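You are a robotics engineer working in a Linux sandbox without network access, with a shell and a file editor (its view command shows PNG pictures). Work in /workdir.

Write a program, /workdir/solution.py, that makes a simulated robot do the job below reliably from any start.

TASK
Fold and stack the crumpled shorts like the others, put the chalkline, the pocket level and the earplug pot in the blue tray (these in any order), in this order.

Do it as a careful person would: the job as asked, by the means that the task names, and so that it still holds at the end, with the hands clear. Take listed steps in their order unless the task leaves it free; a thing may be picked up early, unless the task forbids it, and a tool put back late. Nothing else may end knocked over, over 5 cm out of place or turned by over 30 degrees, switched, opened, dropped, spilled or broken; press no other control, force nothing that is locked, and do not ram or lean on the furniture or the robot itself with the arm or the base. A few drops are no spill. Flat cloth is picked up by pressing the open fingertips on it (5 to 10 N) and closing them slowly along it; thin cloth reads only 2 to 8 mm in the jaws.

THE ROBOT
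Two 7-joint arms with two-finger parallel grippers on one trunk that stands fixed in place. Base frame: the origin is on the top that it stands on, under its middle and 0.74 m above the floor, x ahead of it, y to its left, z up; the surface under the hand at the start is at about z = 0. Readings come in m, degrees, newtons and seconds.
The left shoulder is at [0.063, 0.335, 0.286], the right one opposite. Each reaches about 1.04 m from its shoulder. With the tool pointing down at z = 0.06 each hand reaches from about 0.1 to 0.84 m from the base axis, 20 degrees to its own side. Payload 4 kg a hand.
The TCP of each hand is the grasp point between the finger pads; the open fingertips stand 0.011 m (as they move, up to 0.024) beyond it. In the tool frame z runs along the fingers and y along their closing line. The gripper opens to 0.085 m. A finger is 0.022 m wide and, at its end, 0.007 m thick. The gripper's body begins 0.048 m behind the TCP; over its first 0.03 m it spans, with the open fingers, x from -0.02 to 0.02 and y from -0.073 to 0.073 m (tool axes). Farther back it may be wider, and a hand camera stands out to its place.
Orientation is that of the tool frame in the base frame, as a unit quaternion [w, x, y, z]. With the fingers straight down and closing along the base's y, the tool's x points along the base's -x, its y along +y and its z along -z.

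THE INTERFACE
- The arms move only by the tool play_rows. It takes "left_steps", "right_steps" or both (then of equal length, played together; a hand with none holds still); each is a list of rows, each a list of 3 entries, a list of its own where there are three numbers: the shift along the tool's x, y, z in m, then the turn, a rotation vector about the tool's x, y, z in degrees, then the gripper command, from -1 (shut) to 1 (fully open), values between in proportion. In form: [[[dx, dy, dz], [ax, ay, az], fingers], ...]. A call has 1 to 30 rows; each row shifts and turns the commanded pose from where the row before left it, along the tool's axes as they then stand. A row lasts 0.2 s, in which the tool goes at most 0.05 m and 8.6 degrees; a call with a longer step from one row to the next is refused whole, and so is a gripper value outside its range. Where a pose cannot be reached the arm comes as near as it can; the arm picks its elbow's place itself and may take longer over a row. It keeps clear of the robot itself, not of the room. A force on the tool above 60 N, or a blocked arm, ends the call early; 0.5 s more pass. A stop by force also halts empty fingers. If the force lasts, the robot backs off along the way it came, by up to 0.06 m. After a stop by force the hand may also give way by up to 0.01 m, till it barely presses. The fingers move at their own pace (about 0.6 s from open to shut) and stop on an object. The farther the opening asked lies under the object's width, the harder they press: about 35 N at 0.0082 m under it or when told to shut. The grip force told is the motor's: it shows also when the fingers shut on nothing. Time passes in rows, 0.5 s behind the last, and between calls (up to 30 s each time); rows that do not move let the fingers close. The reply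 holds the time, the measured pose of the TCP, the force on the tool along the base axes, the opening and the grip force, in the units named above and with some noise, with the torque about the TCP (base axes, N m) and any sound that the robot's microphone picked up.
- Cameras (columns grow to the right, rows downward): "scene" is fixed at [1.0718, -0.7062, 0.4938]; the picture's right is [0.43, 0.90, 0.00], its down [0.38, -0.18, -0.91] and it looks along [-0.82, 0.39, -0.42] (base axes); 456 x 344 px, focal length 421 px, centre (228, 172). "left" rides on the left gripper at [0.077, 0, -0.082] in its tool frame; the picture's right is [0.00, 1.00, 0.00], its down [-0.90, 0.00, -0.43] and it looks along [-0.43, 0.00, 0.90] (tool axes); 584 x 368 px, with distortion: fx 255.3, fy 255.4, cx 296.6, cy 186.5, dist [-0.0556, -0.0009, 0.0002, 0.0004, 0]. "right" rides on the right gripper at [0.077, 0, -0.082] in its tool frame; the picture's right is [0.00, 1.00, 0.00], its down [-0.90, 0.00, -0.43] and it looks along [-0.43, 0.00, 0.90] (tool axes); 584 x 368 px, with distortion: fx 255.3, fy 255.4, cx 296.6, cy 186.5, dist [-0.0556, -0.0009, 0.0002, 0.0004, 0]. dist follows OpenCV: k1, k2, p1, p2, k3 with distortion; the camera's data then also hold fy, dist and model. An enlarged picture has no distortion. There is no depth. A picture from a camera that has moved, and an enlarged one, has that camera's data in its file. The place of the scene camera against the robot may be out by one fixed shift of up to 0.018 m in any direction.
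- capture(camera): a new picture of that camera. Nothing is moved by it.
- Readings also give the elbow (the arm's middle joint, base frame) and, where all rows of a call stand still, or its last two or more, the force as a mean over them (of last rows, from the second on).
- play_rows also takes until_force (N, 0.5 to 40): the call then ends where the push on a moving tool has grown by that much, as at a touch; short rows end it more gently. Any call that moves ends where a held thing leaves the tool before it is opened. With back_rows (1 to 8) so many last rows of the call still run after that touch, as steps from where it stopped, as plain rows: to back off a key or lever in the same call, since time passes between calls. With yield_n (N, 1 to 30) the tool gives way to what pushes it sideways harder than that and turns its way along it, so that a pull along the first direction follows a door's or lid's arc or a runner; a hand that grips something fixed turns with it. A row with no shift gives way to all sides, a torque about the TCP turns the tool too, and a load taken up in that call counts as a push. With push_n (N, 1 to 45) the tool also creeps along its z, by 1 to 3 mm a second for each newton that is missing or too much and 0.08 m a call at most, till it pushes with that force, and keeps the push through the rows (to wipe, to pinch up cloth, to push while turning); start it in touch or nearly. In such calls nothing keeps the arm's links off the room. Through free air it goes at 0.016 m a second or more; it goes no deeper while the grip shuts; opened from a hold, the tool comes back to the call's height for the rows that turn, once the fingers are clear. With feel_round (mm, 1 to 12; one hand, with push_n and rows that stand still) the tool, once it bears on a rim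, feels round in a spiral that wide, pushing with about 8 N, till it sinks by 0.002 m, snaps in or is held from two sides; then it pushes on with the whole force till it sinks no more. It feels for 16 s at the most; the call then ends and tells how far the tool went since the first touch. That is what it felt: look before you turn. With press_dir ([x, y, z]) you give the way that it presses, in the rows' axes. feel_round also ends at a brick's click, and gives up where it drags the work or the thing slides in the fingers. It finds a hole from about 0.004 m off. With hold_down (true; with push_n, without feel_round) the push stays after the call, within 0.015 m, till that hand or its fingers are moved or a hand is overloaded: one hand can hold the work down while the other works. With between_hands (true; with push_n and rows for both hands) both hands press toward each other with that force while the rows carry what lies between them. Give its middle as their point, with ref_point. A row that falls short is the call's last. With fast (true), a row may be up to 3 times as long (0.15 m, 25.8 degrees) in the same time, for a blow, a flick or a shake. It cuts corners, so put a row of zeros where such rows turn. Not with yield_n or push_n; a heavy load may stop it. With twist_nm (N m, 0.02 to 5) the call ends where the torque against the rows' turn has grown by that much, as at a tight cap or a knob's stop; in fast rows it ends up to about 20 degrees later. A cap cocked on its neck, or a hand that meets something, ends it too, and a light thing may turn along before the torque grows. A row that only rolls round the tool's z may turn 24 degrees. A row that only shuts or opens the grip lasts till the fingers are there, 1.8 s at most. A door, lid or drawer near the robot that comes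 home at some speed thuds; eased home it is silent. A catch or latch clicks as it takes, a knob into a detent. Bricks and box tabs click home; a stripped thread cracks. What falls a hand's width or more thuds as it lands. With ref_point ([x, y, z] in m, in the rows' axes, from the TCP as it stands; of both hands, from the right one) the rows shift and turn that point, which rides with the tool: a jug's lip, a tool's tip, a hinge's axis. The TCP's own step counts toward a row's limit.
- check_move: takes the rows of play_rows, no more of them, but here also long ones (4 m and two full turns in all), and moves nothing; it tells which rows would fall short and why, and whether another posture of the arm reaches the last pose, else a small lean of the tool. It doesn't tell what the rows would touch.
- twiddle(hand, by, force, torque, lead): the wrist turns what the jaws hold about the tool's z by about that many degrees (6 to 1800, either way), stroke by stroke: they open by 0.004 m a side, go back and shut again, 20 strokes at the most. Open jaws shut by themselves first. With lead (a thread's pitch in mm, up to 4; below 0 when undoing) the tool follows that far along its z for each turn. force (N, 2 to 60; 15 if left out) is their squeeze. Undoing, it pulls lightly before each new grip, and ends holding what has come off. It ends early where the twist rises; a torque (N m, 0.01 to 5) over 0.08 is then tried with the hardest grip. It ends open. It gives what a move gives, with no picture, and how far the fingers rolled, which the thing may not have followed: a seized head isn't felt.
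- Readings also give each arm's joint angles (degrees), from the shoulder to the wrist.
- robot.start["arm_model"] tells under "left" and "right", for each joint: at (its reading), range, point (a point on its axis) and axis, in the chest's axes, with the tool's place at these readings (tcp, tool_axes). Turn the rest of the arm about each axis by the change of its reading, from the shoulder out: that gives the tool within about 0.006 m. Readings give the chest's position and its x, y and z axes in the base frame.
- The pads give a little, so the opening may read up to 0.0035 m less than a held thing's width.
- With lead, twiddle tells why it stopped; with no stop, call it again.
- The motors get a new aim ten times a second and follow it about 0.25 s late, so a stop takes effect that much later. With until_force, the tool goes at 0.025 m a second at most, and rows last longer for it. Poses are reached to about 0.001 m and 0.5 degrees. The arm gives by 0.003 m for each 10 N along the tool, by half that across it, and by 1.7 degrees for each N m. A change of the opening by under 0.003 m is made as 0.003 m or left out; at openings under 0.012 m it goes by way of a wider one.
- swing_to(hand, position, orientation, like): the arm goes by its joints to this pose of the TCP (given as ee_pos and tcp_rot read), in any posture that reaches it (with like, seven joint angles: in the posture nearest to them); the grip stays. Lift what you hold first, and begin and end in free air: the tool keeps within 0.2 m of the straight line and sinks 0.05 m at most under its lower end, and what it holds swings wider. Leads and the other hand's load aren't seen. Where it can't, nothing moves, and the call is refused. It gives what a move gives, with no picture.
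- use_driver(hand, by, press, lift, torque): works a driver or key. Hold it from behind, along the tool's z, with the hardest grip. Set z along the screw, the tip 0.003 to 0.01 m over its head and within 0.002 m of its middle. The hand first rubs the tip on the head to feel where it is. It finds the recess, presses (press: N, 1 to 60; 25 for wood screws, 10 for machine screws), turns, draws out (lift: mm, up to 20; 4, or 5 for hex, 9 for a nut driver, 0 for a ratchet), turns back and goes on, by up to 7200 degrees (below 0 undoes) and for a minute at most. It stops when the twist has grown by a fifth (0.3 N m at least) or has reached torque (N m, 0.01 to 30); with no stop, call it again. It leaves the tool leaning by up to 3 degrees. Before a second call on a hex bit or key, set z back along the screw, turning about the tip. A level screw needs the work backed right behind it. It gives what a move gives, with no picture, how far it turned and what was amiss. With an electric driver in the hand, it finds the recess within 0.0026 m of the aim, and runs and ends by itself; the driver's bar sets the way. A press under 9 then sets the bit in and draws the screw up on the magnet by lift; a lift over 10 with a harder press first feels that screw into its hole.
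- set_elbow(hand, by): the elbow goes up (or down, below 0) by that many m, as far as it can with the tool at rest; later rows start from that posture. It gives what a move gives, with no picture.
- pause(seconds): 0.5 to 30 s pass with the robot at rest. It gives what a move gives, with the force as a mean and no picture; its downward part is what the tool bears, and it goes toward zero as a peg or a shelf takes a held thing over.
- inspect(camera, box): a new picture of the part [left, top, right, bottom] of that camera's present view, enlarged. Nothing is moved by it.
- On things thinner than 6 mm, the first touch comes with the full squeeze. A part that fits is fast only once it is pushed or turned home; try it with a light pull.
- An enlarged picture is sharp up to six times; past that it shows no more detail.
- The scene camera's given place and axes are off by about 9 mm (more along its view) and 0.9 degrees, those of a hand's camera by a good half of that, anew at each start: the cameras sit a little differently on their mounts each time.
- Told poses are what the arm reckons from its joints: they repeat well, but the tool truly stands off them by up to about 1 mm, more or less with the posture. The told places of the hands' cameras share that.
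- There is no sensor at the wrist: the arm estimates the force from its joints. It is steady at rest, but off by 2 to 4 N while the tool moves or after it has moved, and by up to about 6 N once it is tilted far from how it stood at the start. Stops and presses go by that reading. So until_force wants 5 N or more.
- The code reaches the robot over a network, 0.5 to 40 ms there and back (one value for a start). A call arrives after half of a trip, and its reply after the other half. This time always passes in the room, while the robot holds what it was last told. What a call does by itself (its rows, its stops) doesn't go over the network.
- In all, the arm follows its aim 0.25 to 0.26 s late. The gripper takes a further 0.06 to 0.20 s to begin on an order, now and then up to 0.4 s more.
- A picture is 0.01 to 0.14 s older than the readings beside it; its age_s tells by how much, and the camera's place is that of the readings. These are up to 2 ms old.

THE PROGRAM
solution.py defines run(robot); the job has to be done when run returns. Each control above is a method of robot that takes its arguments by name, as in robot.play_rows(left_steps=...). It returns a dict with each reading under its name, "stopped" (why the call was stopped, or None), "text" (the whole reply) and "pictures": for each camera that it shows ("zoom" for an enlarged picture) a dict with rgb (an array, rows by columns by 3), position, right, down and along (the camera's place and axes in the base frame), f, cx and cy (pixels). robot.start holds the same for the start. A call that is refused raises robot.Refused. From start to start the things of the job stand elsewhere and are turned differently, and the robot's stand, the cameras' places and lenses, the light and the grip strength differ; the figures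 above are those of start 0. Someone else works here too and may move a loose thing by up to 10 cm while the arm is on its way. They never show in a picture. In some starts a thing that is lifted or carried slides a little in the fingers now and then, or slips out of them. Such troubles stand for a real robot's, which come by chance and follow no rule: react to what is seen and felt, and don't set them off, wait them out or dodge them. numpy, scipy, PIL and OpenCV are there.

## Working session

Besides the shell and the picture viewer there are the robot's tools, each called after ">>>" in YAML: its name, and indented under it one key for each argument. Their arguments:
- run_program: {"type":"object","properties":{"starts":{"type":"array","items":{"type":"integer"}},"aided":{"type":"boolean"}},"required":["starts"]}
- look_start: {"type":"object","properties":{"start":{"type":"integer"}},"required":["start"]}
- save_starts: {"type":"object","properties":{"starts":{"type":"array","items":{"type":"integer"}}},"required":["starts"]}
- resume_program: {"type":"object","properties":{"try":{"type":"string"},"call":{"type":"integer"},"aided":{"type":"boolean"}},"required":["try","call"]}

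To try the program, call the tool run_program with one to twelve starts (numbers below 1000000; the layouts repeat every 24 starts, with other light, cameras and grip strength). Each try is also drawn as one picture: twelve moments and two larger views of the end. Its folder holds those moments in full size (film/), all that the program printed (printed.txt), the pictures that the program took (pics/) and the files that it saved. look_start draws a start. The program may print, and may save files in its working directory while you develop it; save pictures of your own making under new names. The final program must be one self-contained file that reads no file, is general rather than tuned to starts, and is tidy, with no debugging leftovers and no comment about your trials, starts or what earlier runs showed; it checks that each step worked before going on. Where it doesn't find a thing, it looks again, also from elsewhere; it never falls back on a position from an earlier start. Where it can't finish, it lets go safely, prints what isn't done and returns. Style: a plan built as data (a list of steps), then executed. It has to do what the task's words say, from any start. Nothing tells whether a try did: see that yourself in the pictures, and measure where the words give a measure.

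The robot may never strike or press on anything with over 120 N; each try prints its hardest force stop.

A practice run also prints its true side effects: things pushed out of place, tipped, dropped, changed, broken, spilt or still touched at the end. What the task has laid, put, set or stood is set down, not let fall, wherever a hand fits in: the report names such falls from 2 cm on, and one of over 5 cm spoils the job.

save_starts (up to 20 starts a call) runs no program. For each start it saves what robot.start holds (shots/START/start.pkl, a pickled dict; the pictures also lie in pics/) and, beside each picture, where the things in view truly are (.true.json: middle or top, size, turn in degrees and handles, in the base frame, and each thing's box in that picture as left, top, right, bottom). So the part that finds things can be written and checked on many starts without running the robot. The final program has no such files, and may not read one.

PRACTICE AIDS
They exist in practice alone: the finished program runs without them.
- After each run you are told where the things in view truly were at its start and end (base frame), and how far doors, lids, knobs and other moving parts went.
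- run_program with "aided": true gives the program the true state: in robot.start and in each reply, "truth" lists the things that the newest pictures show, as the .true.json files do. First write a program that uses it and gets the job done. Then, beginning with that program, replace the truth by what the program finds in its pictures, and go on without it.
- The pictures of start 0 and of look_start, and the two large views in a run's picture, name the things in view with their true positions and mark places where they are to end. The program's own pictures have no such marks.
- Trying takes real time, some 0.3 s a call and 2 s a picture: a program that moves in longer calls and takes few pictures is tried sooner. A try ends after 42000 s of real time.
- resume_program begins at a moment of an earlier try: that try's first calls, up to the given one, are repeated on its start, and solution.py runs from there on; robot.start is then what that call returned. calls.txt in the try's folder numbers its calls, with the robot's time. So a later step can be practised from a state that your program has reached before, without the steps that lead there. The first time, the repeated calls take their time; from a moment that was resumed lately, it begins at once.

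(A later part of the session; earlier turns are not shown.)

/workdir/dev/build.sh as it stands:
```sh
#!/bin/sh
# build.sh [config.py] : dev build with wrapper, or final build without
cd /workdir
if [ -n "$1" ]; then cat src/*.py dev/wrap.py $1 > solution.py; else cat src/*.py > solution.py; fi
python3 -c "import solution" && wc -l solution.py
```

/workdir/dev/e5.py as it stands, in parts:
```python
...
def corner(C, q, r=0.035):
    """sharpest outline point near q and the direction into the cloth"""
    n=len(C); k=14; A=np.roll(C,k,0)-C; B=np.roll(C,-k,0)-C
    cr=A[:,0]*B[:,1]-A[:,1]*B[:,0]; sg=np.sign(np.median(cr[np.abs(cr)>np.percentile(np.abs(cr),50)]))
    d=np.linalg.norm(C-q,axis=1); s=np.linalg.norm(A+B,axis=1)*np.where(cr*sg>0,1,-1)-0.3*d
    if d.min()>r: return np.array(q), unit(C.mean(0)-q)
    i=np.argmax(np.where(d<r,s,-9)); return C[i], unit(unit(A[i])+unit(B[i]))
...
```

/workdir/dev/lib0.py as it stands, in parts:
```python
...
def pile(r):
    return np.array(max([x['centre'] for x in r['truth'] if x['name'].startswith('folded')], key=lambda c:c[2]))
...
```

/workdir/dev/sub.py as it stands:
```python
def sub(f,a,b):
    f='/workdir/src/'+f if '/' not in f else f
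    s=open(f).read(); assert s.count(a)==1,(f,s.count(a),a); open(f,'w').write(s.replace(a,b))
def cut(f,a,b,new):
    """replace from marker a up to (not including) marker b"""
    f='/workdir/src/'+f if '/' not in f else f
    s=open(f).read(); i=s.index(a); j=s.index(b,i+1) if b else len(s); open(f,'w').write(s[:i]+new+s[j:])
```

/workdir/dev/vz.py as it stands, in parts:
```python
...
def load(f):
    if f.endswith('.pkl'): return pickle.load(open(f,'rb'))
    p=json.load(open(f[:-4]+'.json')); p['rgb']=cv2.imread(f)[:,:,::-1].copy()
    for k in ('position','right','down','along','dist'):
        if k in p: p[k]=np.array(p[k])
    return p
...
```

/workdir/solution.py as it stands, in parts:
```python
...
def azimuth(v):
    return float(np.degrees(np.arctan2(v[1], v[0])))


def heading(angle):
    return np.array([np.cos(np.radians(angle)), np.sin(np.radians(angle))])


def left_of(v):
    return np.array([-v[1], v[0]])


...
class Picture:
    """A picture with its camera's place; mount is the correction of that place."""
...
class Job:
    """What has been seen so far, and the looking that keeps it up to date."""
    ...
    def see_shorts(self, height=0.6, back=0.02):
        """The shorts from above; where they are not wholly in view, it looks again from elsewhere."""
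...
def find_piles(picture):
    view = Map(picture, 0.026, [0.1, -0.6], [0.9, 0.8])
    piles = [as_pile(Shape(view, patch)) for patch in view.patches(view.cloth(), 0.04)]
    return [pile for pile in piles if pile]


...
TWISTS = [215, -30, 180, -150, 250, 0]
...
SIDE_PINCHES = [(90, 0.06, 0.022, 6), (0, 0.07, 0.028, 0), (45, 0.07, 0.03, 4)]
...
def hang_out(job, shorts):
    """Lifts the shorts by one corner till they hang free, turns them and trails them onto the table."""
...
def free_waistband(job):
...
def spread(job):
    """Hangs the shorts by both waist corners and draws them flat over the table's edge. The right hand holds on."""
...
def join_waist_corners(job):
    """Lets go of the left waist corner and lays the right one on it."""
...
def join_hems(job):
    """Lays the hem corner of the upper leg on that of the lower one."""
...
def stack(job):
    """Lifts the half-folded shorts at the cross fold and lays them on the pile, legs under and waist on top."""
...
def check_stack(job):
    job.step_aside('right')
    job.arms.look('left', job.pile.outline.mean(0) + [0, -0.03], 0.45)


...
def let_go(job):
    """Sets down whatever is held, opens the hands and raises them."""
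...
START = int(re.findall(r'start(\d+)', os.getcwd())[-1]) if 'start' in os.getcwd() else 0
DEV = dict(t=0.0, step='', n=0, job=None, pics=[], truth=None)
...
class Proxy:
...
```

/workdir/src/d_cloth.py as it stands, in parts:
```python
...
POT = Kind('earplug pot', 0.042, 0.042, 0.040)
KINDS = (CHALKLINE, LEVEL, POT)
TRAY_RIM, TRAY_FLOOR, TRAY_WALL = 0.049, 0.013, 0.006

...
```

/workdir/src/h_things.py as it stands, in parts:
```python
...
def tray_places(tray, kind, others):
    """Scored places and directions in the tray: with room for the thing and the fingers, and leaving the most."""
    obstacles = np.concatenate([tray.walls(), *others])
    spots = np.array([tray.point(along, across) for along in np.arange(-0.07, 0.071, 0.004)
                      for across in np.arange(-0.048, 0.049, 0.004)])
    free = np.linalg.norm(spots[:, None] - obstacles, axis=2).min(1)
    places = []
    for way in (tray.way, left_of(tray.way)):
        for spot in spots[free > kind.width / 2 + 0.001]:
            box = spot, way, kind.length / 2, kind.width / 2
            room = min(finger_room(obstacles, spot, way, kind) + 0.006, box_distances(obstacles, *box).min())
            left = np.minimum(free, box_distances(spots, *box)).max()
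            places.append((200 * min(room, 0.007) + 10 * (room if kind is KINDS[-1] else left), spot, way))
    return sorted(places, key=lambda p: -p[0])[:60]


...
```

```bash
cd /workdir; python3 - <<'E'
exec(open('/workdir/dev/sub.py').read())
sub('h_things.py',"for way in (tray.way, left_of(tray.way)):\n        for spot","for way in (heading(azimuth(tray.way) + turn) for turn in range(0, 180, 30 if kind is POT else 90)):\n        for spot")
sub('h_things.py',"key=lambda p: -p[0])[:60]","key=lambda p: -p[0])[:200:2]")
sub('d_cloth.py',"0.049, 0.013, 0.006","0.049, 0.013, 0.005")
E
python3 /tmp/a.py | tail -24 | sed -n '1p;6p;8p;13p;16p;21p'
cat > dev/c1.py <<'E'
def configure():
    global SIDE_PINCHES
    i = [1, 3, 4, 8, 2, 5, 12, 13, 0, 21, 16, 19].index(START) if START in [1, 3, 4, 8, 2, 5, 12, 13, 0, 21, 16, 19] else 0
    TWISTS[0] = [205, 215, 225, 210][i % 4]
    k = i % 3; SIDE_PINCHES = SIDE_PINCHES[k:] + SIDE_PINCHES[:k]
    globals()['FRESH_STARTS'] = 0; globals()['TRIES'] = 2; del TWISTS[3:]
    global PLAN
    PLAN = PLAN[:7]
E
dev/build.sh dev/c1.py
cat > dev/mock2.py <<'E'
"""kinematic stand-in with run 008 pictures, to catch exceptions in the folding steps"""
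import sys, os, pickle, numpy as np
from scipy.spatial.transform import Rotation as Rot
s=int(sys.argv[1]); sys.path.insert(0,'/workdir'); os.makedirs(f'/tmp/m_start{s}',exist_ok=True); os.chdir(f'/tmp/m_start{s}'); open('log.txt','w')
import solution as S
st=pickle.load(open(f'/workdir/shots/{s}/start.pkl','rb')); L=lambda r,n: pickle.load(open(f'/workdir/runs/{r}_start{s}/{n}.pkl','rb'))[0]
class M:
    class Refused(Exception): pass
    def __init__(m): m.start=st; m.s={k:v for k,v in st.items() if k not in('truth','pictures')}; m.s['stopped']=None
    def play_rows(m,**kw):
        for h in ('left','right'):
            rows=kw.get(h+'_steps')
            if not rows: continue
            assert len(rows)<=30; p=np.array(m.s[h+'_ee_pos'],float); q=m.s[h+'_tcp_rot']; R=Rot.from_quat([*q[1:],q[0]])
            for d,a,g in rows:
                assert np.linalg.norm(d)<=0.05 and np.linalg.norm(a)<=8.6 and -1<=g<=1,(d,a,g); p=p+R.apply(d); R=R*Rot.from_rotvec(a,degrees=True)
            q=R.as_quat(); m.s[h+'_ee_pos']=p.tolist(); m.s[h+'_tcp_rot']=[q[3],*q[:3]]; n=len(rows); m.s[h+'_width']=max(0.005,(g+1)*.0425); m.s[h+'_grip_force']=30*(g==-1)
        m.s['time']+=0.2*n+0.5; return dict(m.s)
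    def swing_to(m,hand,position,orientation,like=None): m.s[hand+'_ee_pos']=position; m.s[hand+'_tcp_rot']=orientation; return dict(m.s)
    def capture(m,camera): return dict(m.s,pictures={camera:m.left if camera=='left' and m.left else m.pic})
m=M(); job=S.Job(S.Proxy(m)); S.DEV['job']=job; m.left=L('009','pile'); job.pile=S.find_piles(S.Picture(m.left))[0]; job.edge=job.pile.corner[0]+0.05; job.lane=job.pile.corner[1]-0.32; job.shorts_at=np.array([0.55,-0.55])
m.left=None; m.pic=L('009','heap'); S.hang_out(job,job.see_shorts())
m.pic=L('008','s1'); S.free_waistband(job); S.spread(job); S.join_waist_corners(job)
m.pic=L('008','s3'); S.join_hems(job)
m.pic=L('008','s4'); m.left=L('009','pile'); S.stack(job); S.check_stack(job); S.let_go(job)
print(open('log.txt').read())
E
python3 dev/mock2.py 14 2>&1 | cut -c1-200 | tail -30
```

```text
0  | r+0 n11 f3 g2 b9 | r+0 n6 f16 g1 b7 | r-10 n7 f68 g11 b17 1.4s
5  | r+10 n5 f11 g2 b9 | r+10 n5 f120 g3 b9 | l-10 n12 f51 g0 b3 1.0s
7  | r+10 n3 f45 g2 b8 | r+10 n5 f95 g3 b9 | l-10 n12 f52 g0 b3 1.0s
12  | r+10 n3 f26 g2 b9 | r+10 n6 f42 g3 b9 | l-10 n11 f53 g0 b3 1.1s
15  | r+0 n7 f12 g2 b12 | l-10 n10 f71 g1 b6 | r+0 n13 f79 g10 b12 1.1s
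20  | r+0 n9 f13 g2 b13 | l-10 n11 f61 g1 b6 | r+0 n13 f150 g6 b13 1.2s
1221 solution.py
  3.9 took [('r', [0.469, -0.555, 0.007], -104, 0.005, 30)] [(0.04, -14, 0.0)]
 14.9 carried [('r', [0.482, 0.064, 0.012], 125, 0.005, 30)] [[-43.8, 38.9, -86.3]]
 22.3 took [('l', [0.477, 0.066, 0.007], -19, 0.005, 30), ('r', [0.651, -0.24, 0.007], -103, 0.005, 30)] [(0.04, -109, 0.0), (0.04, 167, 0.0)]
 25.4 carried [('l', [0.622, -0.021, 0.52], -90, 0.005, 30), ('r', [0.622, -0.321, 0.52], -90, 0.005, 30)] [[15.4, 22.4, -23.6], [-43.8, 38.9, -86.3]]
 27.7 span 0.380
 33.6 carried [('l', [0.252, 0.006, 0.012], -135, 0.005, 30), ('r', [0.252, -0.348, 0.012], -45, 0.005, 30)] [[15.4, 22.4, -23.6], [-43.8, 38.9, -86.3]]
 40.0 carried [('r', [0.248, 0.01, 0.017], 45, 0.005, 30)] [[-43.8, 38.9, -86.3]]
 43.5 hems [(array([0.695, 0.04 ]), -146), (array([ 0.355, -0.455]), 77)]
 47.4 took [('r', [0.357, -0.444, 0.007], -13, 0.005, 30)] [(0.04, 77, 0.0)]
 51.3 carried [('r', [0.685, 0.033, 0.017], -56, 0.005, 30)] [[-43.8, 38.9, -86.3]]
 54.8 half -5.7 [ 0.492 -0.19 ] [0.523 0.066] area 0.112
 58.7 took [('l', [0.52, 0.043, 0.011], -6, 0.005, 30), ('r', [0.494, -0.17, 0.009], -96, 0.005, 30)] [(0.06, -96, 6), (0.05, -6, 0)]
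 62.6 carried [('l', [0.392, 0.384, 0.342], 0, 0.005, 30), ('r', [0.392, 0.168, 0.342], -90, 0.005, 30)] [[15.4, 22.4, -23.6], [-43.8, 38.9, -86.3]]
 65.9 carried [('l', [0.657, 0.384, 0.048], 0, 0.005, 30), ('r', [0.657, 0.169, 0.048], -90, 0.005, 30)] [[15.4, 22.4, -23.6], [-43.8, 38.9, -86.3]]
```

>>> run_program:
  starts: [1,3,4,8,2,5,12,13,0,21,16,19]
  aided: true

```text
start 1: the program ran to its end; ended at 104 s after 47 calls; force stops 0; side effects: none; picture: runs/011_start1/film.png
truly, at the start (base frame, m): green work shorts middle [0.576, -0.66, 0.033], its own corners (two of the hem, then the upper outer ends) [[0.624, -0.681, 0.001], [0.649, -0.566, 0.001], [0.548, -0.525, 0.003], [0.484, -0.663, 0.003]], the middle of its top edge [0.58, -0.58, 0.001], 18% lying open; chalkline middle [0.164, 0.099, 0.023], turned 167.0 degrees; blue tray top [0.269, 0.237, 0.013], turned 1.0 degrees; pocket level middle [0.277, 0.002, 0.019], turned 71.0 degrees; earplug pot middle [0.201, -0.002, 0.029], turned -107.0 degrees; folded green shorts middle [0.544, 0.194, 0.024], turned 91.0 degrees; folded green shorts middle [0.563, 0.208, 0.008], turned 89.0 degrees
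truly, at the end (base frame, m): green work shorts middle [0.576, -0.66, 0.033], its own corners (two of the hem, then the upper outer ends) [[0.624, -0.681, 0.001], [0.649, -0.566, 0.001], [0.548, -0.525, 0.003], [0.484, -0.663, 0.003]], the middle of its top edge [0.58, -0.58, 0.001], 18% lying open; chalkline middle [0.164, 0.099, 0.023], turned 167.0 degrees; blue tray top [0.269, 0.237, 0.013], turned 1.0 degrees; pocket level middle [0.277, 0.002, 0.019], turned 71.0 degrees; earplug pot middle [0.201, -0.002, 0.029], turned -107.0 degrees; blue tray middle [0.269, 0.237, 0.029], turned 1.0 degrees
Stopped: the shorts are not wholly in view. Not done: free the waistband of the crumpled shorts; spread the shorts; lay waist corner on waist corner; lay hem on hem; fold the shorts across, onto the pile; see that they lie like the others.

start 3: the program ran to its end; ended at 106 s after 47 calls; force stops 0; side effects: none; picture: runs/011_start3/film.png
truly, at the start (base frame, m): green work shorts middle [0.568, -0.73, 0.033], its own corners (two of the hem, then the upper outer ends) [[0.62, -0.727, 0.001], [0.589, -0.613, 0.001], [0.481, -0.624, 0.003], [0.487, -0.775, 0.003]], the middle of its top edge [0.534, -0.658, 0.001], 18% lying open; chalkline middle [0.169, 0.01, 0.023], turned 25.0 degrees; blue tray top [0.272, 0.138, 0.013], turned -1.0 degrees; pocket level middle [0.216, -0.11, 0.019], turned 117.0 degrees; earplug pot middle [0.336, -0.033, 0.029], turned -1.0 degrees; folded green shorts middle [0.544, 0.1, 0.024], turned 90.0 degrees; folded green shorts middle [0.564, 0.114, 0.008], turned 87.0 degrees; pocket job board middle [0.27, 0.053, 0.005], turned -1.0 degrees; blue tray middle [0.272, 0.138, 0.029], turned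 -1.0 degrees
truly, at the end (base frame, m): green work shorts middle [0.568, -0.73, 0.033], its own corners (two of the hem, then the upper outer ends) [[0.62, -0.727, 0.001], [0.589, -0.613, 0.001], [0.481, -0.624, 0.003], [0.487, -0.775, 0.003]], the middle of its top edge [0.534, -0.658, 0.001], 18% lying open; chalkline middle [0.169, 0.01, 0.023], turned 25.0 degrees; blue tray top [0.272, 0.138, 0.013], turned -1.0 degrees; pocket level middle [0.216, -0.11, 0.019], turned 117.0 degrees; earplug pot middle [0.336, -0.033, 0.029], turned -1.0 degrees
Stopped: the shorts are not wholly in view. Not done: free the waistband of the crumpled shorts; spread the shorts; lay waist corner on waist corner; lay hem on hem; fold the shorts across, onto the pile; see that they lie like the others.

start 4: the program ran to its end; ended at 110 s after 47 calls; force stops 0; side effects: none; picture: runs/011_start4/film.png
truly, at the start (base frame, m): green work shorts middle [0.566, -0.799, 0.033], its own corners (two of the hem, then the upper outer ends) [[0.618, -0.787, 0.001], [0.568, -0.68, 0.001], [0.463, -0.708, 0.003], [0.495, -0.857, 0.003]], the middle of its top edge [0.521, -0.733, 0.001], 18% lying open; chalkline middle [0.232, -0.094, 0.023], turned 8.0 degrees; blue tray top [0.272, 0.042, 0.013], turned 2.0 degrees; pocket level middle [0.254, -0.212, 0.019], turned -82.0 degrees; earplug pot middle [0.318, -0.1, 0.029], turned 151.0 degrees; folded green shorts middle [0.544, -0.006, 0.024], turned 91.0 degrees; folded green shorts middle [0.563, 0.008, 0.008], turned 89.0 degrees; pocket job board middle [0.274, -0.043, 0.005], turned 2.0 degrees; blue tray middle [0.272, 0.042, 0.029], turned 2.0 degrees
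truly, at the end (base frame, m): green work shorts middle [0.566, -0.799, 0.033], its own corners (two of the hem, then the upper outer ends) [[0.618, -0.787, 0.001], [0.568, -0.68, 0.001], [0.463, -0.708, 0.003], [0.495, -0.857, 0.003]], the middle of its top edge [0.521, -0.733, 0.001], 18% lying open; chalkline middle [0.232, -0.094, 0.023], turned 8.0 degrees; blue tray top [0.272, 0.042, 0.013], turned 2.0 degrees; pocket level middle [0.254, -0.212, 0.019], turned -82.0 degrees; earplug pot middle [0.318, -0.1, 0.029], turned 151.0 degrees
Stopped: the shorts are not wholly in view. Not done: free the waistband of the crumpled shorts; spread the shorts; lay waist corner on waist corner; lay hem on hem; fold the shorts across, onto the pile; see that they lie like the others.

start 8: the program ran to its end; ended at 108 s after 47 calls; force stops 0; side effects: none; picture: runs/011_start8/film.png
truly, at the start (base frame, m): green work shorts middle [0.561, -0.752, 0.033], its own corners (two of the hem, then the upper outer ends) [[0.61, -0.773, 0.001], [0.633, -0.657, 0.001], [0.531, -0.618, 0.003], [0.469, -0.757, 0.003]], the middle of its top edge [0.563, -0.672, 0.001], 18% lying open; chalkline middle [0.184, -0.01, 0.023], turned -29.0 degrees; blue tray top [0.224, 0.144, 0.013], turned 10.0 degrees; pocket level middle [0.289, -0.098, 0.019], turned 137.0 degrees; earplug pot middle [0.32, -0.011, 0.029], turned 10.0 degrees; folded green shorts middle [0.54, 0.101, 0.024], turned 90.0 degrees; folded green shorts middle [0.559, 0.115, 0.008], turned 88.0 degrees; pocket job board middle [0.239, 0.061, 0.005], turned 10.0 degrees
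truly, at the end (base frame, m): green work shorts middle [0.561, -0.752, 0.033], its own corners (two of the hem, then the upper outer ends) [[0.61, -0.773, 0.001], [0.633, -0.657, 0.001], [0.531, -0.618, 0.003], [0.469, -0.757, 0.003]], the middle of its top edge [0.563, -0.672, 0.001], 18% lying open; chalkline middle [0.184, -0.01, 0.023], turned -29.0 degrees; blue tray top [0.224, 0.144, 0.013], turned 10.0 degrees; pocket level middle [0.289, -0.098, 0.019], turned 137.0 degrees; earplug pot middle [0.32, -0.011, 0.029], turned 10.0 degrees
Stopped: the shorts are not wholly in view. Not done: free the waistband of the crumpled shorts; spread the shorts; lay waist corner on waist corner; lay hem on hem; fold the shorts across, onto the pile; see that they lie like the others.

start 2: the program ran to its end; ended at 97 s after 47 calls; force stops 0; side effects: none; picture: runs/011_start2/film.png
truly, at the start (base frame, m): green work shorts middle [0.557, -0.561, 0.033], its own corners (two of the hem, then the upper outer ends) [[0.609, -0.552, 0.001], [0.564, -0.442, 0.001], [0.458, -0.466, 0.003], [0.482, -0.615, 0.003]], the middle of its top edge [0.515, -0.493, 0.001], 18% lying open; chalkline middle [0.211, 0.199, 0.023], turned 2.0 degrees; blue tray top [0.265, 0.331, 0.013], turned -4.0 degrees; pocket level middle [0.254, 0.082, 0.019], turned 32.0 degrees; earplug pot middle [0.163, 0.108, 0.029], turned 93.0 degrees; folded green shorts middle [0.544, 0.294, 0.024], turned 91.0 degrees; folded green shorts middle [0.563, 0.308, 0.008], turned 89.0 degrees; pocket job board middle [0.259, 0.246, 0.005], turned -4.0 degrees; blue tray middle [0.265, 0.331, 0.029], turned -4.0 degrees
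truly, at the end (base frame, m): green work shorts middle [0.557, -0.561, 0.033], its own corners (two of the hem, then the upper outer ends) [[0.609, -0.552, 0.001], [0.564, -0.442, 0.001], [0.458, -0.466, 0.003], [0.482, -0.615, 0.003]], the middle of its top edge [0.515, -0.493, 0.001], 18% lying open; chalkline middle [0.211, 0.199, 0.023], turned 2.0 degrees; blue tray top [0.265, 0.331, 0.013], turned -4.0 degrees; pocket level middle [0.254, 0.082, 0.019], turned 32.0 degrees; earplug pot middle [0.163, 0.108, 0.029], turned 93.0 degrees; blue tray middle [0.265, 0.331, 0.029], turned -4.0 degrees; folded green shorts middle [0.544, 0.294, 0.024], turned 91.0 degrees; folded green shorts middle [0.563, 0.308, 0.008], turned 89.0 degrees
Stopped: the shorts are not wholly in view. Not done: free the waistband of the crumpled shorts; spread the shorts; lay waist corner on waist corner; lay hem on hem; fold the shorts across, onto the pile; see that they lie like the others.

start 5: the program ran to its end; ended at 97 s after 47 calls; force stops 0; side effects: none; picture: runs/011_start5/film.png
truly, at the start (base frame, m): green work shorts middle [0.576, -0.529, 0.033], its own corners (two of the hem, then the upper outer ends) [[0.629, -0.53, 0.001], [0.606, -0.414, 0.001], [0.497, -0.417, 0.003], [0.492, -0.568, 0.003]], the middle of its top edge [0.548, -0.454, 0.001], 18% lying open; chalkline middle [0.236, 0.243, 0.023], turned -22.0 degrees; blue tray top [0.269, 0.374, 0.013], turned -5.0 degrees; pocket level middle [0.177, 0.138, 0.019], turned -171.0 degrees; earplug pot middle [0.323, 0.199, 0.029], turned -5.0 degrees; pocket job board middle [0.262, 0.289, 0.005], turned -5.0 degrees; folded green shorts middle [0.544, 0.294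, 0.024], turned 91.0 degrees
truly, at the end (base frame, m): green work shorts middle [0.576, -0.529, 0.033], its own corners (two of the hem, then the upper outer ends) [[0.629, -0.53, 0.001], [0.606, -0.414, 0.001], [0.497, -0.417, 0.003], [0.492, -0.568, 0.003]], the middle of its top edge [0.548, -0.454, 0.001], 18% lying open; chalkline middle [0.236, 0.243, 0.023], turned -22.0 degrees; blue tray top [0.269, 0.374, 0.013], turned -5.0 degrees; pocket level middle [0.177, 0.138, 0.019], turned -171.0 degrees; earplug pot middle [0.323, 0.199, 0.029], turned -5.0 degrees; blue tray middle [0.269, 0.374, 0.029], turned -5.0 degrees; folded green shorts middle [0.544, 0.294, 0.024], turned 91.0 degrees; folded green shorts middle [0.563, 0.308, 0.008], turned 89.0 degrees; pocket job board middle [0.262, 0.289, 0.005], turned -5.0 degrees
Stopped: the shorts are not wholly in view. Not done: free the waistband of the crumpled shorts; spread the shorts; lay waist corner on waist corner; lay hem on hem; fold the shorts across, onto the pile; see that they lie like the others.

start 12: the program ran to its end; ended at 97 s after 47 calls; force stops 0; side effects: none; picture: runs/011_start12/film.png
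truly, at the start (base frame, m): green work shorts middle [0.519, -0.532, 0.033], its own corners (two of the hem, then the upper outer ends) [[0.569, -0.547, 0.001], [0.577, -0.429, 0.001], [0.471, -0.403, 0.003], [0.428, -0.548, 0.003]], the middle of its top edge [0.511, -0.453, 0.001], 18% lying open; chalkline middle [0.163, 0.228, 0.023], turned -96.0 degrees; blue tray top [0.245, 0.376, 0.013], turned 1.0 degrees; pocket level middle [0.237, 0.145, 0.019], turned 103.0 degrees; earplug pot middle [0.317, 0.207, 0.029], turned 1.0 degrees; folded green shorts middle [0.531, 0.21, 0.024], turned 91.0 degrees; folded green shorts middle [0.55, 0.225, 0.008], turned 89.0 degrees; pocket job board middle [0.247, 0.291, 0.005], turned 1.0 degrees; blue tray middle [0.245, 0.376, 0.029], turned 1.0 degrees
truly, at the end (base frame, m): green work shorts middle [0.519, -0.532, 0.033], its own corners (two of the hem, then the upper outer ends) [[0.569, -0.547, 0.001], [0.577, -0.429, 0.001], [0.471, -0.403, 0.003], [0.428, -0.548, 0.003]], the middle of its top edge [0.511, -0.453, 0.001], 18% lying open; chalkline middle [0.163, 0.228, 0.023], turned -96.0 degrees; blue tray top [0.245, 0.376, 0.013], turned 1.0 degrees; pocket level middle [0.237, 0.145, 0.019], turned 103.0 degrees; earplug pot middle [0.317, 0.207, 0.029], turned 1.0 degrees; blue tray middle [0.245, 0.376, 0.029], turned 1.0 degrees; pocket job board middle [0.247, 0.291, 0.005], turned 1.0 degrees
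Stopped: the shorts are not wholly in view. Not done: free the waistband of the crumpled shorts; spread the shorts; lay waist corner on waist corner; lay hem on hem; fold the shorts across, onto the pile; see that they lie like the others.

start 13: the program ran to its end; ended at 96 s after 47 calls; force stops 0; side effects: none; picture: runs/011_start13/film.png
truly, at the start (base frame, m): green work shorts middle [0.559, -0.54, 0.033], its own corners (two of the hem, then the upper outer ends) [[0.612, -0.546, 0.001], [0.599, -0.428, 0.001], [0.49, -0.422, 0.003], [0.473, -0.572, 0.003]], the middle of its top edge [0.538, -0.464, 0.001], 18% lying open; chalkline middle [0.305, 0.106, 0.023], turned 63.0 degrees; blue tray top [0.28, 0.345, 0.013], turned 0.0 degrees; pocket level middle [0.162, 0.129, 0.018], turned -153.0 degrees; earplug pot middle [0.331, 0.233, 0.029], turned 4.0 degrees; pocket job board middle [0.28, 0.26, 0.005], turned 0.0 degrees; blue tray middle [0.28, 0.345, 0.029], turned 0.0 degrees; folded green shorts middle [0.544, 0.294, 0.024], turned 91.0 degrees; folded green shorts middle [0.563, 0.308, 0.008], turned 89.0 degrees
truly, at the end (base frame, m): green work shorts middle [0.559, -0.54, 0.033], its own corners (two of the hem, then the upper outer ends) [[0.612, -0.546, 0.001], [0.599, -0.428, 0.001], [0.49, -0.422, 0.003], [0.473, -0.572, 0.003]], the middle of its top edge [0.538, -0.464, 0.001], 18% lying open; chalkline middle [0.305, 0.106, 0.023], turned 63.0 degrees; blue tray top [0.28, 0.345, 0.013], turned 0.0 degrees; pocket level middle [0.162, 0.129, 0.018], turned -153.0 degrees; earplug pot middle [0.331, 0.233, 0.029], turned 4.0 degrees; blue tray middle [0.28, 0.345, 0.029], turned 0.0 degrees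; folded green shorts middle [0.544, 0.294, 0.024], turned 91.0 degrees; folded green shorts middle [0.563, 0.308, 0.008], turned 89.0 degrees; pocket job board middle [0.28, 0.26, 0.005], turned 0.0 degrees
Stopped: the shorts are not wholly in view. Not done: free the waistband of the crumpled shorts; spread the shorts; lay waist corner on waist corner; lay hem on hem; fold the shorts across, onto the pile; see that they lie like the others.

start 0: the program ran to its end; ended at 107 s after 47 calls; force stops 0; side effects: none; picture: runs/011_start0/film.png
truly, at the start (base frame, m): green work shorts middle [0.526, -0.709, 0.033], its own corners (two of the hem, then the upper outer ends) [[0.578, -0.705, 0.001], [0.543, -0.591, 0.001], [0.435, -0.606, 0.003], [0.447, -0.757, 0.003]], the middle of its top edge [0.49, -0.638, 0.001], 18% lying open; chalkline middle [0.224, -0.023, 0.023], turned -97.0 degrees; blue tray top [0.23, 0.195, 0.013], turned 0.0 degrees; pocket level middle [0.129, -0.033, 0.019], turned 173.0 degrees; earplug pot middle [0.106, 0.038, 0.025], turned 72.0 degrees; folded green shorts middle [0.494, 0.143, 0.024], turned 91.0 degrees; folded green shorts middle [0.513, 0.158, 0.008], turned 89.0 degrees; pocket job board middle [0.23, 0.11, 0.005], turned 0.0 degrees
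truly, at the end (base frame, m): green work shorts middle [0.526, -0.709, 0.033], its own corners (two of the hem, then the upper outer ends) [[0.578, -0.705, 0.001], [0.543, -0.591, 0.001], [0.435, -0.606, 0.003], [0.447, -0.757, 0.003]], the middle of its top edge [0.49, -0.638, 0.001], 18% lying open; chalkline middle [0.224, -0.023, 0.023], turned -97.0 degrees; blue tray top [0.23, 0.195, 0.013], turned 0.0 degrees; pocket level middle [0.129, -0.033, 0.019], turned 173.0 degrees; earplug pot middle [0.106, 0.038, 0.025], turned 72.0 degrees
Stopped: the shorts are not wholly in view. Not done: free the waistband of the crumpled shorts; spread the shorts; lay waist corner on waist corner; lay hem on hem; fold the shorts across, onto the pile; see that they lie like the others.

start 21: the program ran to its end; ended at 107 s after 47 calls; force stops 0; side effects: none; picture: runs/011_start21/film.png
truly, at the start (base frame, m): green work shorts middle [0.397, -0.747, 0.033], its own corners (two of the hem, then the upper outer ends) [[0.449, -0.749, 0.001], [0.429, -0.632, 0.001], [0.32, -0.632, 0.003], [0.312, -0.784, 0.003]], the middle of its top edge [0.37, -0.671, 0.001], 18% lying open; chalkline middle [0.136, 0.01, 0.023], turned 6.0 degrees; blue tray top [0.18, 0.145, 0.013], turned 0.0 degrees; pocket level middle [0.211, -0.118, 0.018], turned -74.0 degrees; earplug pot middle [0.216, -0.015, 0.029], turned 172.0 degrees; folded green shorts middle [0.444, 0.093, 0.024], turned 91.0 degrees; folded green shorts middle [0.463, 0.108, 0.008], turned 89.0 degrees
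truly, at the end (base frame, m): green work shorts middle [0.397, -0.747, 0.033], its own corners (two of the hem, then the upper outer ends) [[0.449, -0.749, 0.001], [0.429, -0.632, 0.001], [0.32, -0.632, 0.003], [0.312, -0.784, 0.003]], the middle of its top edge [0.37, -0.671, 0.001], 18% lying open; chalkline middle [0.136, 0.01, 0.023], turned 6.0 degrees; blue tray top [0.18, 0.145, 0.013], turned 0.0 degrees; pocket level middle [0.211, -0.118, 0.018], turned -74.0 degrees; earplug pot middle [0.216, -0.015, 0.029], turned 172.0 degrees
Stopped: the shorts are not wholly in view. Not done: free the waistband of the crumpled shorts; spread the shorts; lay waist corner on waist corner; lay hem on hem; fold the shorts across, onto the pile; see that they lie like the others.

start 16: the program ran to its end; ended at 96 s after 47 calls; force stops 0; side effects: none; picture: runs/011_start16/film.png
truly, at the start (base frame, m): green work shorts middle [0.495, -0.501, 0.033], its own corners (two of the hem, then the upper outer ends) [[0.546, -0.513, 0.001], [0.548, -0.395, 0.001], [0.441, -0.375, 0.003], [0.405, -0.522, 0.003]], the middle of its top edge [0.483, -0.422, 0.001], 18% lying open; chalkline middle [0.225, 0.225, 0.023], turned 10.0 degrees; blue tray top [0.26, 0.363, 0.013], turned 4.0 degrees; pocket level middle [0.211, 0.135, 0.019], turned -116.0 degrees; earplug pot middle [0.315, 0.071, 0.02], turned -177.0 degrees; folded green shorts middle [0.544, 0.294, 0.024], turned 91.0 degrees; folded green shorts middle [0.563, 0.308, 0.008], turned 89.0 degrees; pocket job board middle [0.266, 0.278, 0.005], turned 4.0 degrees; blue tray middle [0.26, 0.363, 0.029], turned 4.0 degrees
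truly, at the end (base frame, m): green work shorts middle [0.495, -0.501, 0.033], its own corners (two of the hem, then the upper outer ends) [[0.546, -0.513, 0.001], [0.548, -0.395, 0.001], [0.441, -0.375, 0.003], [0.405, -0.522, 0.003]], the middle of its top edge [0.483, -0.422, 0.001], 18% lying open; chalkline middle [0.225, 0.225, 0.023], turned 10.0 degrees; blue tray top [0.26, 0.363, 0.013], turned 4.0 degrees; pocket level middle [0.211, 0.135, 0.019], turned -116.0 degrees; earplug pot middle [0.315, 0.071, 0.02], turned -177.0 degrees; blue tray middle [0.26, 0.363, 0.029], turned 4.0 degrees; folded green shorts middle [0.544, 0.294, 0.024], turned 91.0 degrees; folded green shorts middle [0.563, 0.308, 0.008], turned 89.0 degrees; pocket job board middle [0.266, 0.278, 0.005], turned 4.0 degrees
Stopped: the shorts are not wholly in view. Not done: free the waistband of the crumpled shorts; spread the shorts; lay waist corner on waist corner; lay hem on hem; fold the shorts across, onto the pile; see that they lie like the others.

start 19: the program ran to its end; ended at 106 s after 47 calls; force stops 0; side effects: none; picture: runs/011_start19/film.png
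truly, at the start (base frame, m): green work shorts middle [0.508, -0.572, 0.033], its own corners (two of the hem, then the upper outer ends) [[0.558, -0.588, 0.001], [0.57, -0.47, 0.001], [0.465, -0.442, 0.003], [0.417, -0.585, 0.003]], the middle of its top edge [0.503, -0.493, 0.001], 18% lying open; chalkline middle [0.228, 0.105, 0.023], turned 8.0 degrees; blue tray top [0.268, 0.241, 0.013], turned 2.0 degrees; pocket level middle [0.153, 0.019, 0.017], turned 136.0 degrees; earplug pot middle [0.295, 0.016, 0.029], turned 2.0 degrees; folded green shorts middle [0.544, 0.194, 0.024], turned 91.0 degrees; folded green shorts middle [0.563, 0.208, 0.008], turned 89.0 degrees
truly, at the end (base frame, m): green work shorts middle [0.508, -0.572, 0.033], its own corners (two of the hem, then the upper outer ends) [[0.558, -0.588, 0.001], [0.57, -0.47, 0.001], [0.465, -0.442, 0.003], [0.417, -0.585, 0.003]], the middle of its top edge [0.503, -0.493, 0.001], 18% lying open; chalkline middle [0.228, 0.105, 0.023], turned 8.0 degrees; blue tray top [0.268, 0.241, 0.013], turned 2.0 degrees; pocket level middle [0.153, 0.019, 0.017], turned 136.0 degrees; earplug pot middle [0.295, 0.016, 0.029], turned 2.0 degrees; blue tray middle [0.268, 0.241, 0.029], turned 2.0 degrees
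Stopped: the shorts are not wholly in view. Not done: free the waistband of the crumpled shorts; spread the shorts; lay waist corner on waist corner; lay hem on hem; fold the shorts across, onto the pile; see that they lie like the others.
```

```bash
cd /workdir; ls runs | tail -20; cat runs/011_start1/log.txt | tail -40; cat dev/ld.py
```

```text
009_start19
009_start21
009_start22
009_start23
009_start9
010_start0
010_start14
010_start7
011_start0
011_start1
011_start12
011_start13
011_start16
011_start19
011_start2
011_start21
011_start3
011_start4
011_start5
011_start8
  0.0 == look over the table #0
 80.3 pile [0.68  0.043] edge 0.732 lane -0.277 shorts [ 0.591 -0.661] {'chalkline': array([0.168, 0.097]), 'pocket level': array([ 0.279, -0.   ]), 'earplug pot': array([ 0.198, -0.005])}
 80.3 == free the waistband of the crumpled shorts #26
 87.9 012_right_free_waistband-see_shorts #29 [[0.624, -0.681, 0.001], [0.649, -0.566, 0.001], [0.548, -0.525, 0.003], [0.484, -0.663, 0.003]] [0.58, -0.58, 0.001] 0.123
 90.2 013_right_corner_to_hang_by-see_shorts #31 [[0.624, -0.681, 0.001], [0.649, -0.566, 0.001], [0.548, -0.525, 0.003], [0.484, -0.663, 0.003]] [0.58, -0.58, 0.001] 0.123
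 91.7 014_right_corner_to_hang_by-see_shorts #33 [[0.624, -0.681, 0.001], [0.649, -0.566, 0.001], [0.548, -0.525, 0.003], [0.484, -0.663, 0.003]] [0.58, -0.58, 0.001] 0.123
 93.3 015_right_corner_to_hang_by-see_shorts #35 [[0.624, -0.681, 0.001], [0.649, -0.566, 0.001], [0.548, -0.525, 0.003], [0.484, -0.663, 0.003]] [0.58, -0.58, 0.001] 0.123
 95.0 016_right_corner_to_hang_by-see_shorts #37 [[0.624, -0.681, 0.001], [0.649, -0.566, 0.001], [0.548, -0.525, 0.003], [0.484, -0.663, 0.003]] [0.58, -0.58, 0.001] 0.123
 95.0 !! Unfolded the shorts are not wholly in view
 95.0 == free the waistband of the crumpled shorts #37
 97.1 017_right_free_waistband-see_shorts #39 [[0.624, -0.681, 0.001], [0.649, -0.566, 0.001], [0.548, -0.525, 0.003], [0.484, -0.663, 0.003]] [0.58, -0.58, 0.001] 0.123
 99.3 018_right_corner_to_hang_by-see_shorts #41 [[0.624, -0.681, 0.001], [0.649, -0.566, 0.001], [0.548, -0.525, 0.003], [0.484, -0.663, 0.003]] [0.58, -0.58, 0.001] 0.123
100.9 019_right_corner_to_hang_by-see_shorts #43 [[0.624, -0.681, 0.001], [0.649, -0.566, 0.001], [0.548, -0.525, 0.003], [0.484, -0.663, 0.003]] [0.58, -0.58, 0.001] 0.123
102.5 020_right_corner_to_hang_by-see_shorts #45 [[0.624, -0.681, 0.001], [0.649, -0.566, 0.001], [0.548, -0.525, 0.003], [0.484, -0.663, 0.003]] [0.58, -0.58, 0.001] 0.123
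104.1 021_right_corner_to_hang_by-see_shorts #47 [[0.624, -0.681, 0.001], [0.649, -0.566, 0.001], [0.548, -0.525, 0.003], [0.484, -0.663, 0.003]] [0.58, -0.58, 0.001] 0.123
104.1 !! Unfolded the shorts are not wholly in view
104.1 end, real 213 s
import pickle,glob,sys,os
exec(''.join(open(f).read() for f in sorted(glob.glob('/workdir/src/*.py'))))
np.set_printoptions(precision=3,suppress=True,linewidth=200)
M9=pickle.load(open('/workdir/dev/mounts009.pkl','rb'))
def pk(run,s,n,h=None):
    d=pickle.load(open(f'/workdir/runs/{run}_start{s}/{n}.pkl','rb'))
    return Picture(d[0],d[2] if len(d)>2 else M9.get((s,h),np.zeros(6))),d[1]
def tile(ims,cols,f='/workdir/v/a.png'):
    h=max(i.shape[0] for i in ims); w=max(i.shape[1] for i in ims)
    ims=[np.pad(i,((0,h-i.shape[0]),(0,w-i.shape[1]),(0,0))) for i in ims]
    while len(ims)%cols: ims.append(np.zeros_like(ims[0]))
    cv2.imwrite(f,np.vstack([np.hstack(ims[i:i+cols]) for i in range(0,len(ims),cols)])[:,:,::-1])
def draw(m,pic,polys=(),pts=(),tag='',scale=1,gain=None):
    col,row=(a.astype('f4') for a in pic.pixels(np.dstack([m.xy,np.full(m.seen.shape,m.z)])))
    im=cv2.remap(pic.rgb,col,row,cv2.INTER_LINEAR); im=np.clip(255*(im/np.percentile(im,97))**0.7,0,255).astype('u1'); im[~m.seen]//=2
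    im=cv2.resize(im[::-1,::-1],None,fx=scale,fy=scale); H,W=m.seen.shape
    px=lambda q:np.round((np.array([W-.5,H-.5])-((np.asarray(q)[...,:2]-m.low)/m.step)[...,::-1])*scale).astype('i4')
    for i,q in enumerate(polys): cv2.polylines(im,[px(q)],True,[(255,0,0),(0,0,255),(255,255,0),(255,0,255)][i%4],1)
    for q,t in pts: c=tuple(int(x) for x in px(q)); cv2.circle(im,c,2,(255,0,255),-1); cv2.putText(im,str(t),(c[0]+3,c[1]-2),0,0.4,(0,0,200),1)
    cv2.putText(im,tag,(3,14),0,0.5,(255,0,255),1); return im
import json
def T0(s):
    T={}
    for f in glob.glob(f'/workdir/shots/{s%24}/pics/*.true.json'):
        for x in json.load(open(f))['things']:
            k=x['name']
            if k.startswith('folded'): k='pile' if x['centre'][2]>0.016 else 'under'
            T[k]=x
    return T
def P(run,s,pat,i=0):
    """picture i of those matching pat -> Picture, truth, name"""
    f=sorted(glob.glob(f'/workdir/runs/{int(run):03d}_start{s}/p/*{pat}*.pkl'))[i]; p,t,m,n=pickle.load(open(f,'rb')); p['rgb']=cv2.imdecode(p['rgb'],1)
    return Picture(p,m),t,os.path.basename(f)[:-4]
def NP(run,s,pat): return len(glob.glob(f'/workdir/runs/{int(run):03d}_start{s}/p/*{pat}*.pkl'))
def gam(im): return np.clip(255*(im/np.percentile(im,98))**0.7,0,255).astype('u1')
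def raw(p,tag='',w=584):
    im=cv2.resize(gam(p.rgb),(w,int(w*p.rgb.shape[0]/p.rgb.shape[1])),interpolation=cv2.INTER_AREA); cv2.putText(im,tag,(3,14),0,0.45,(255,0,255),1); return im
```

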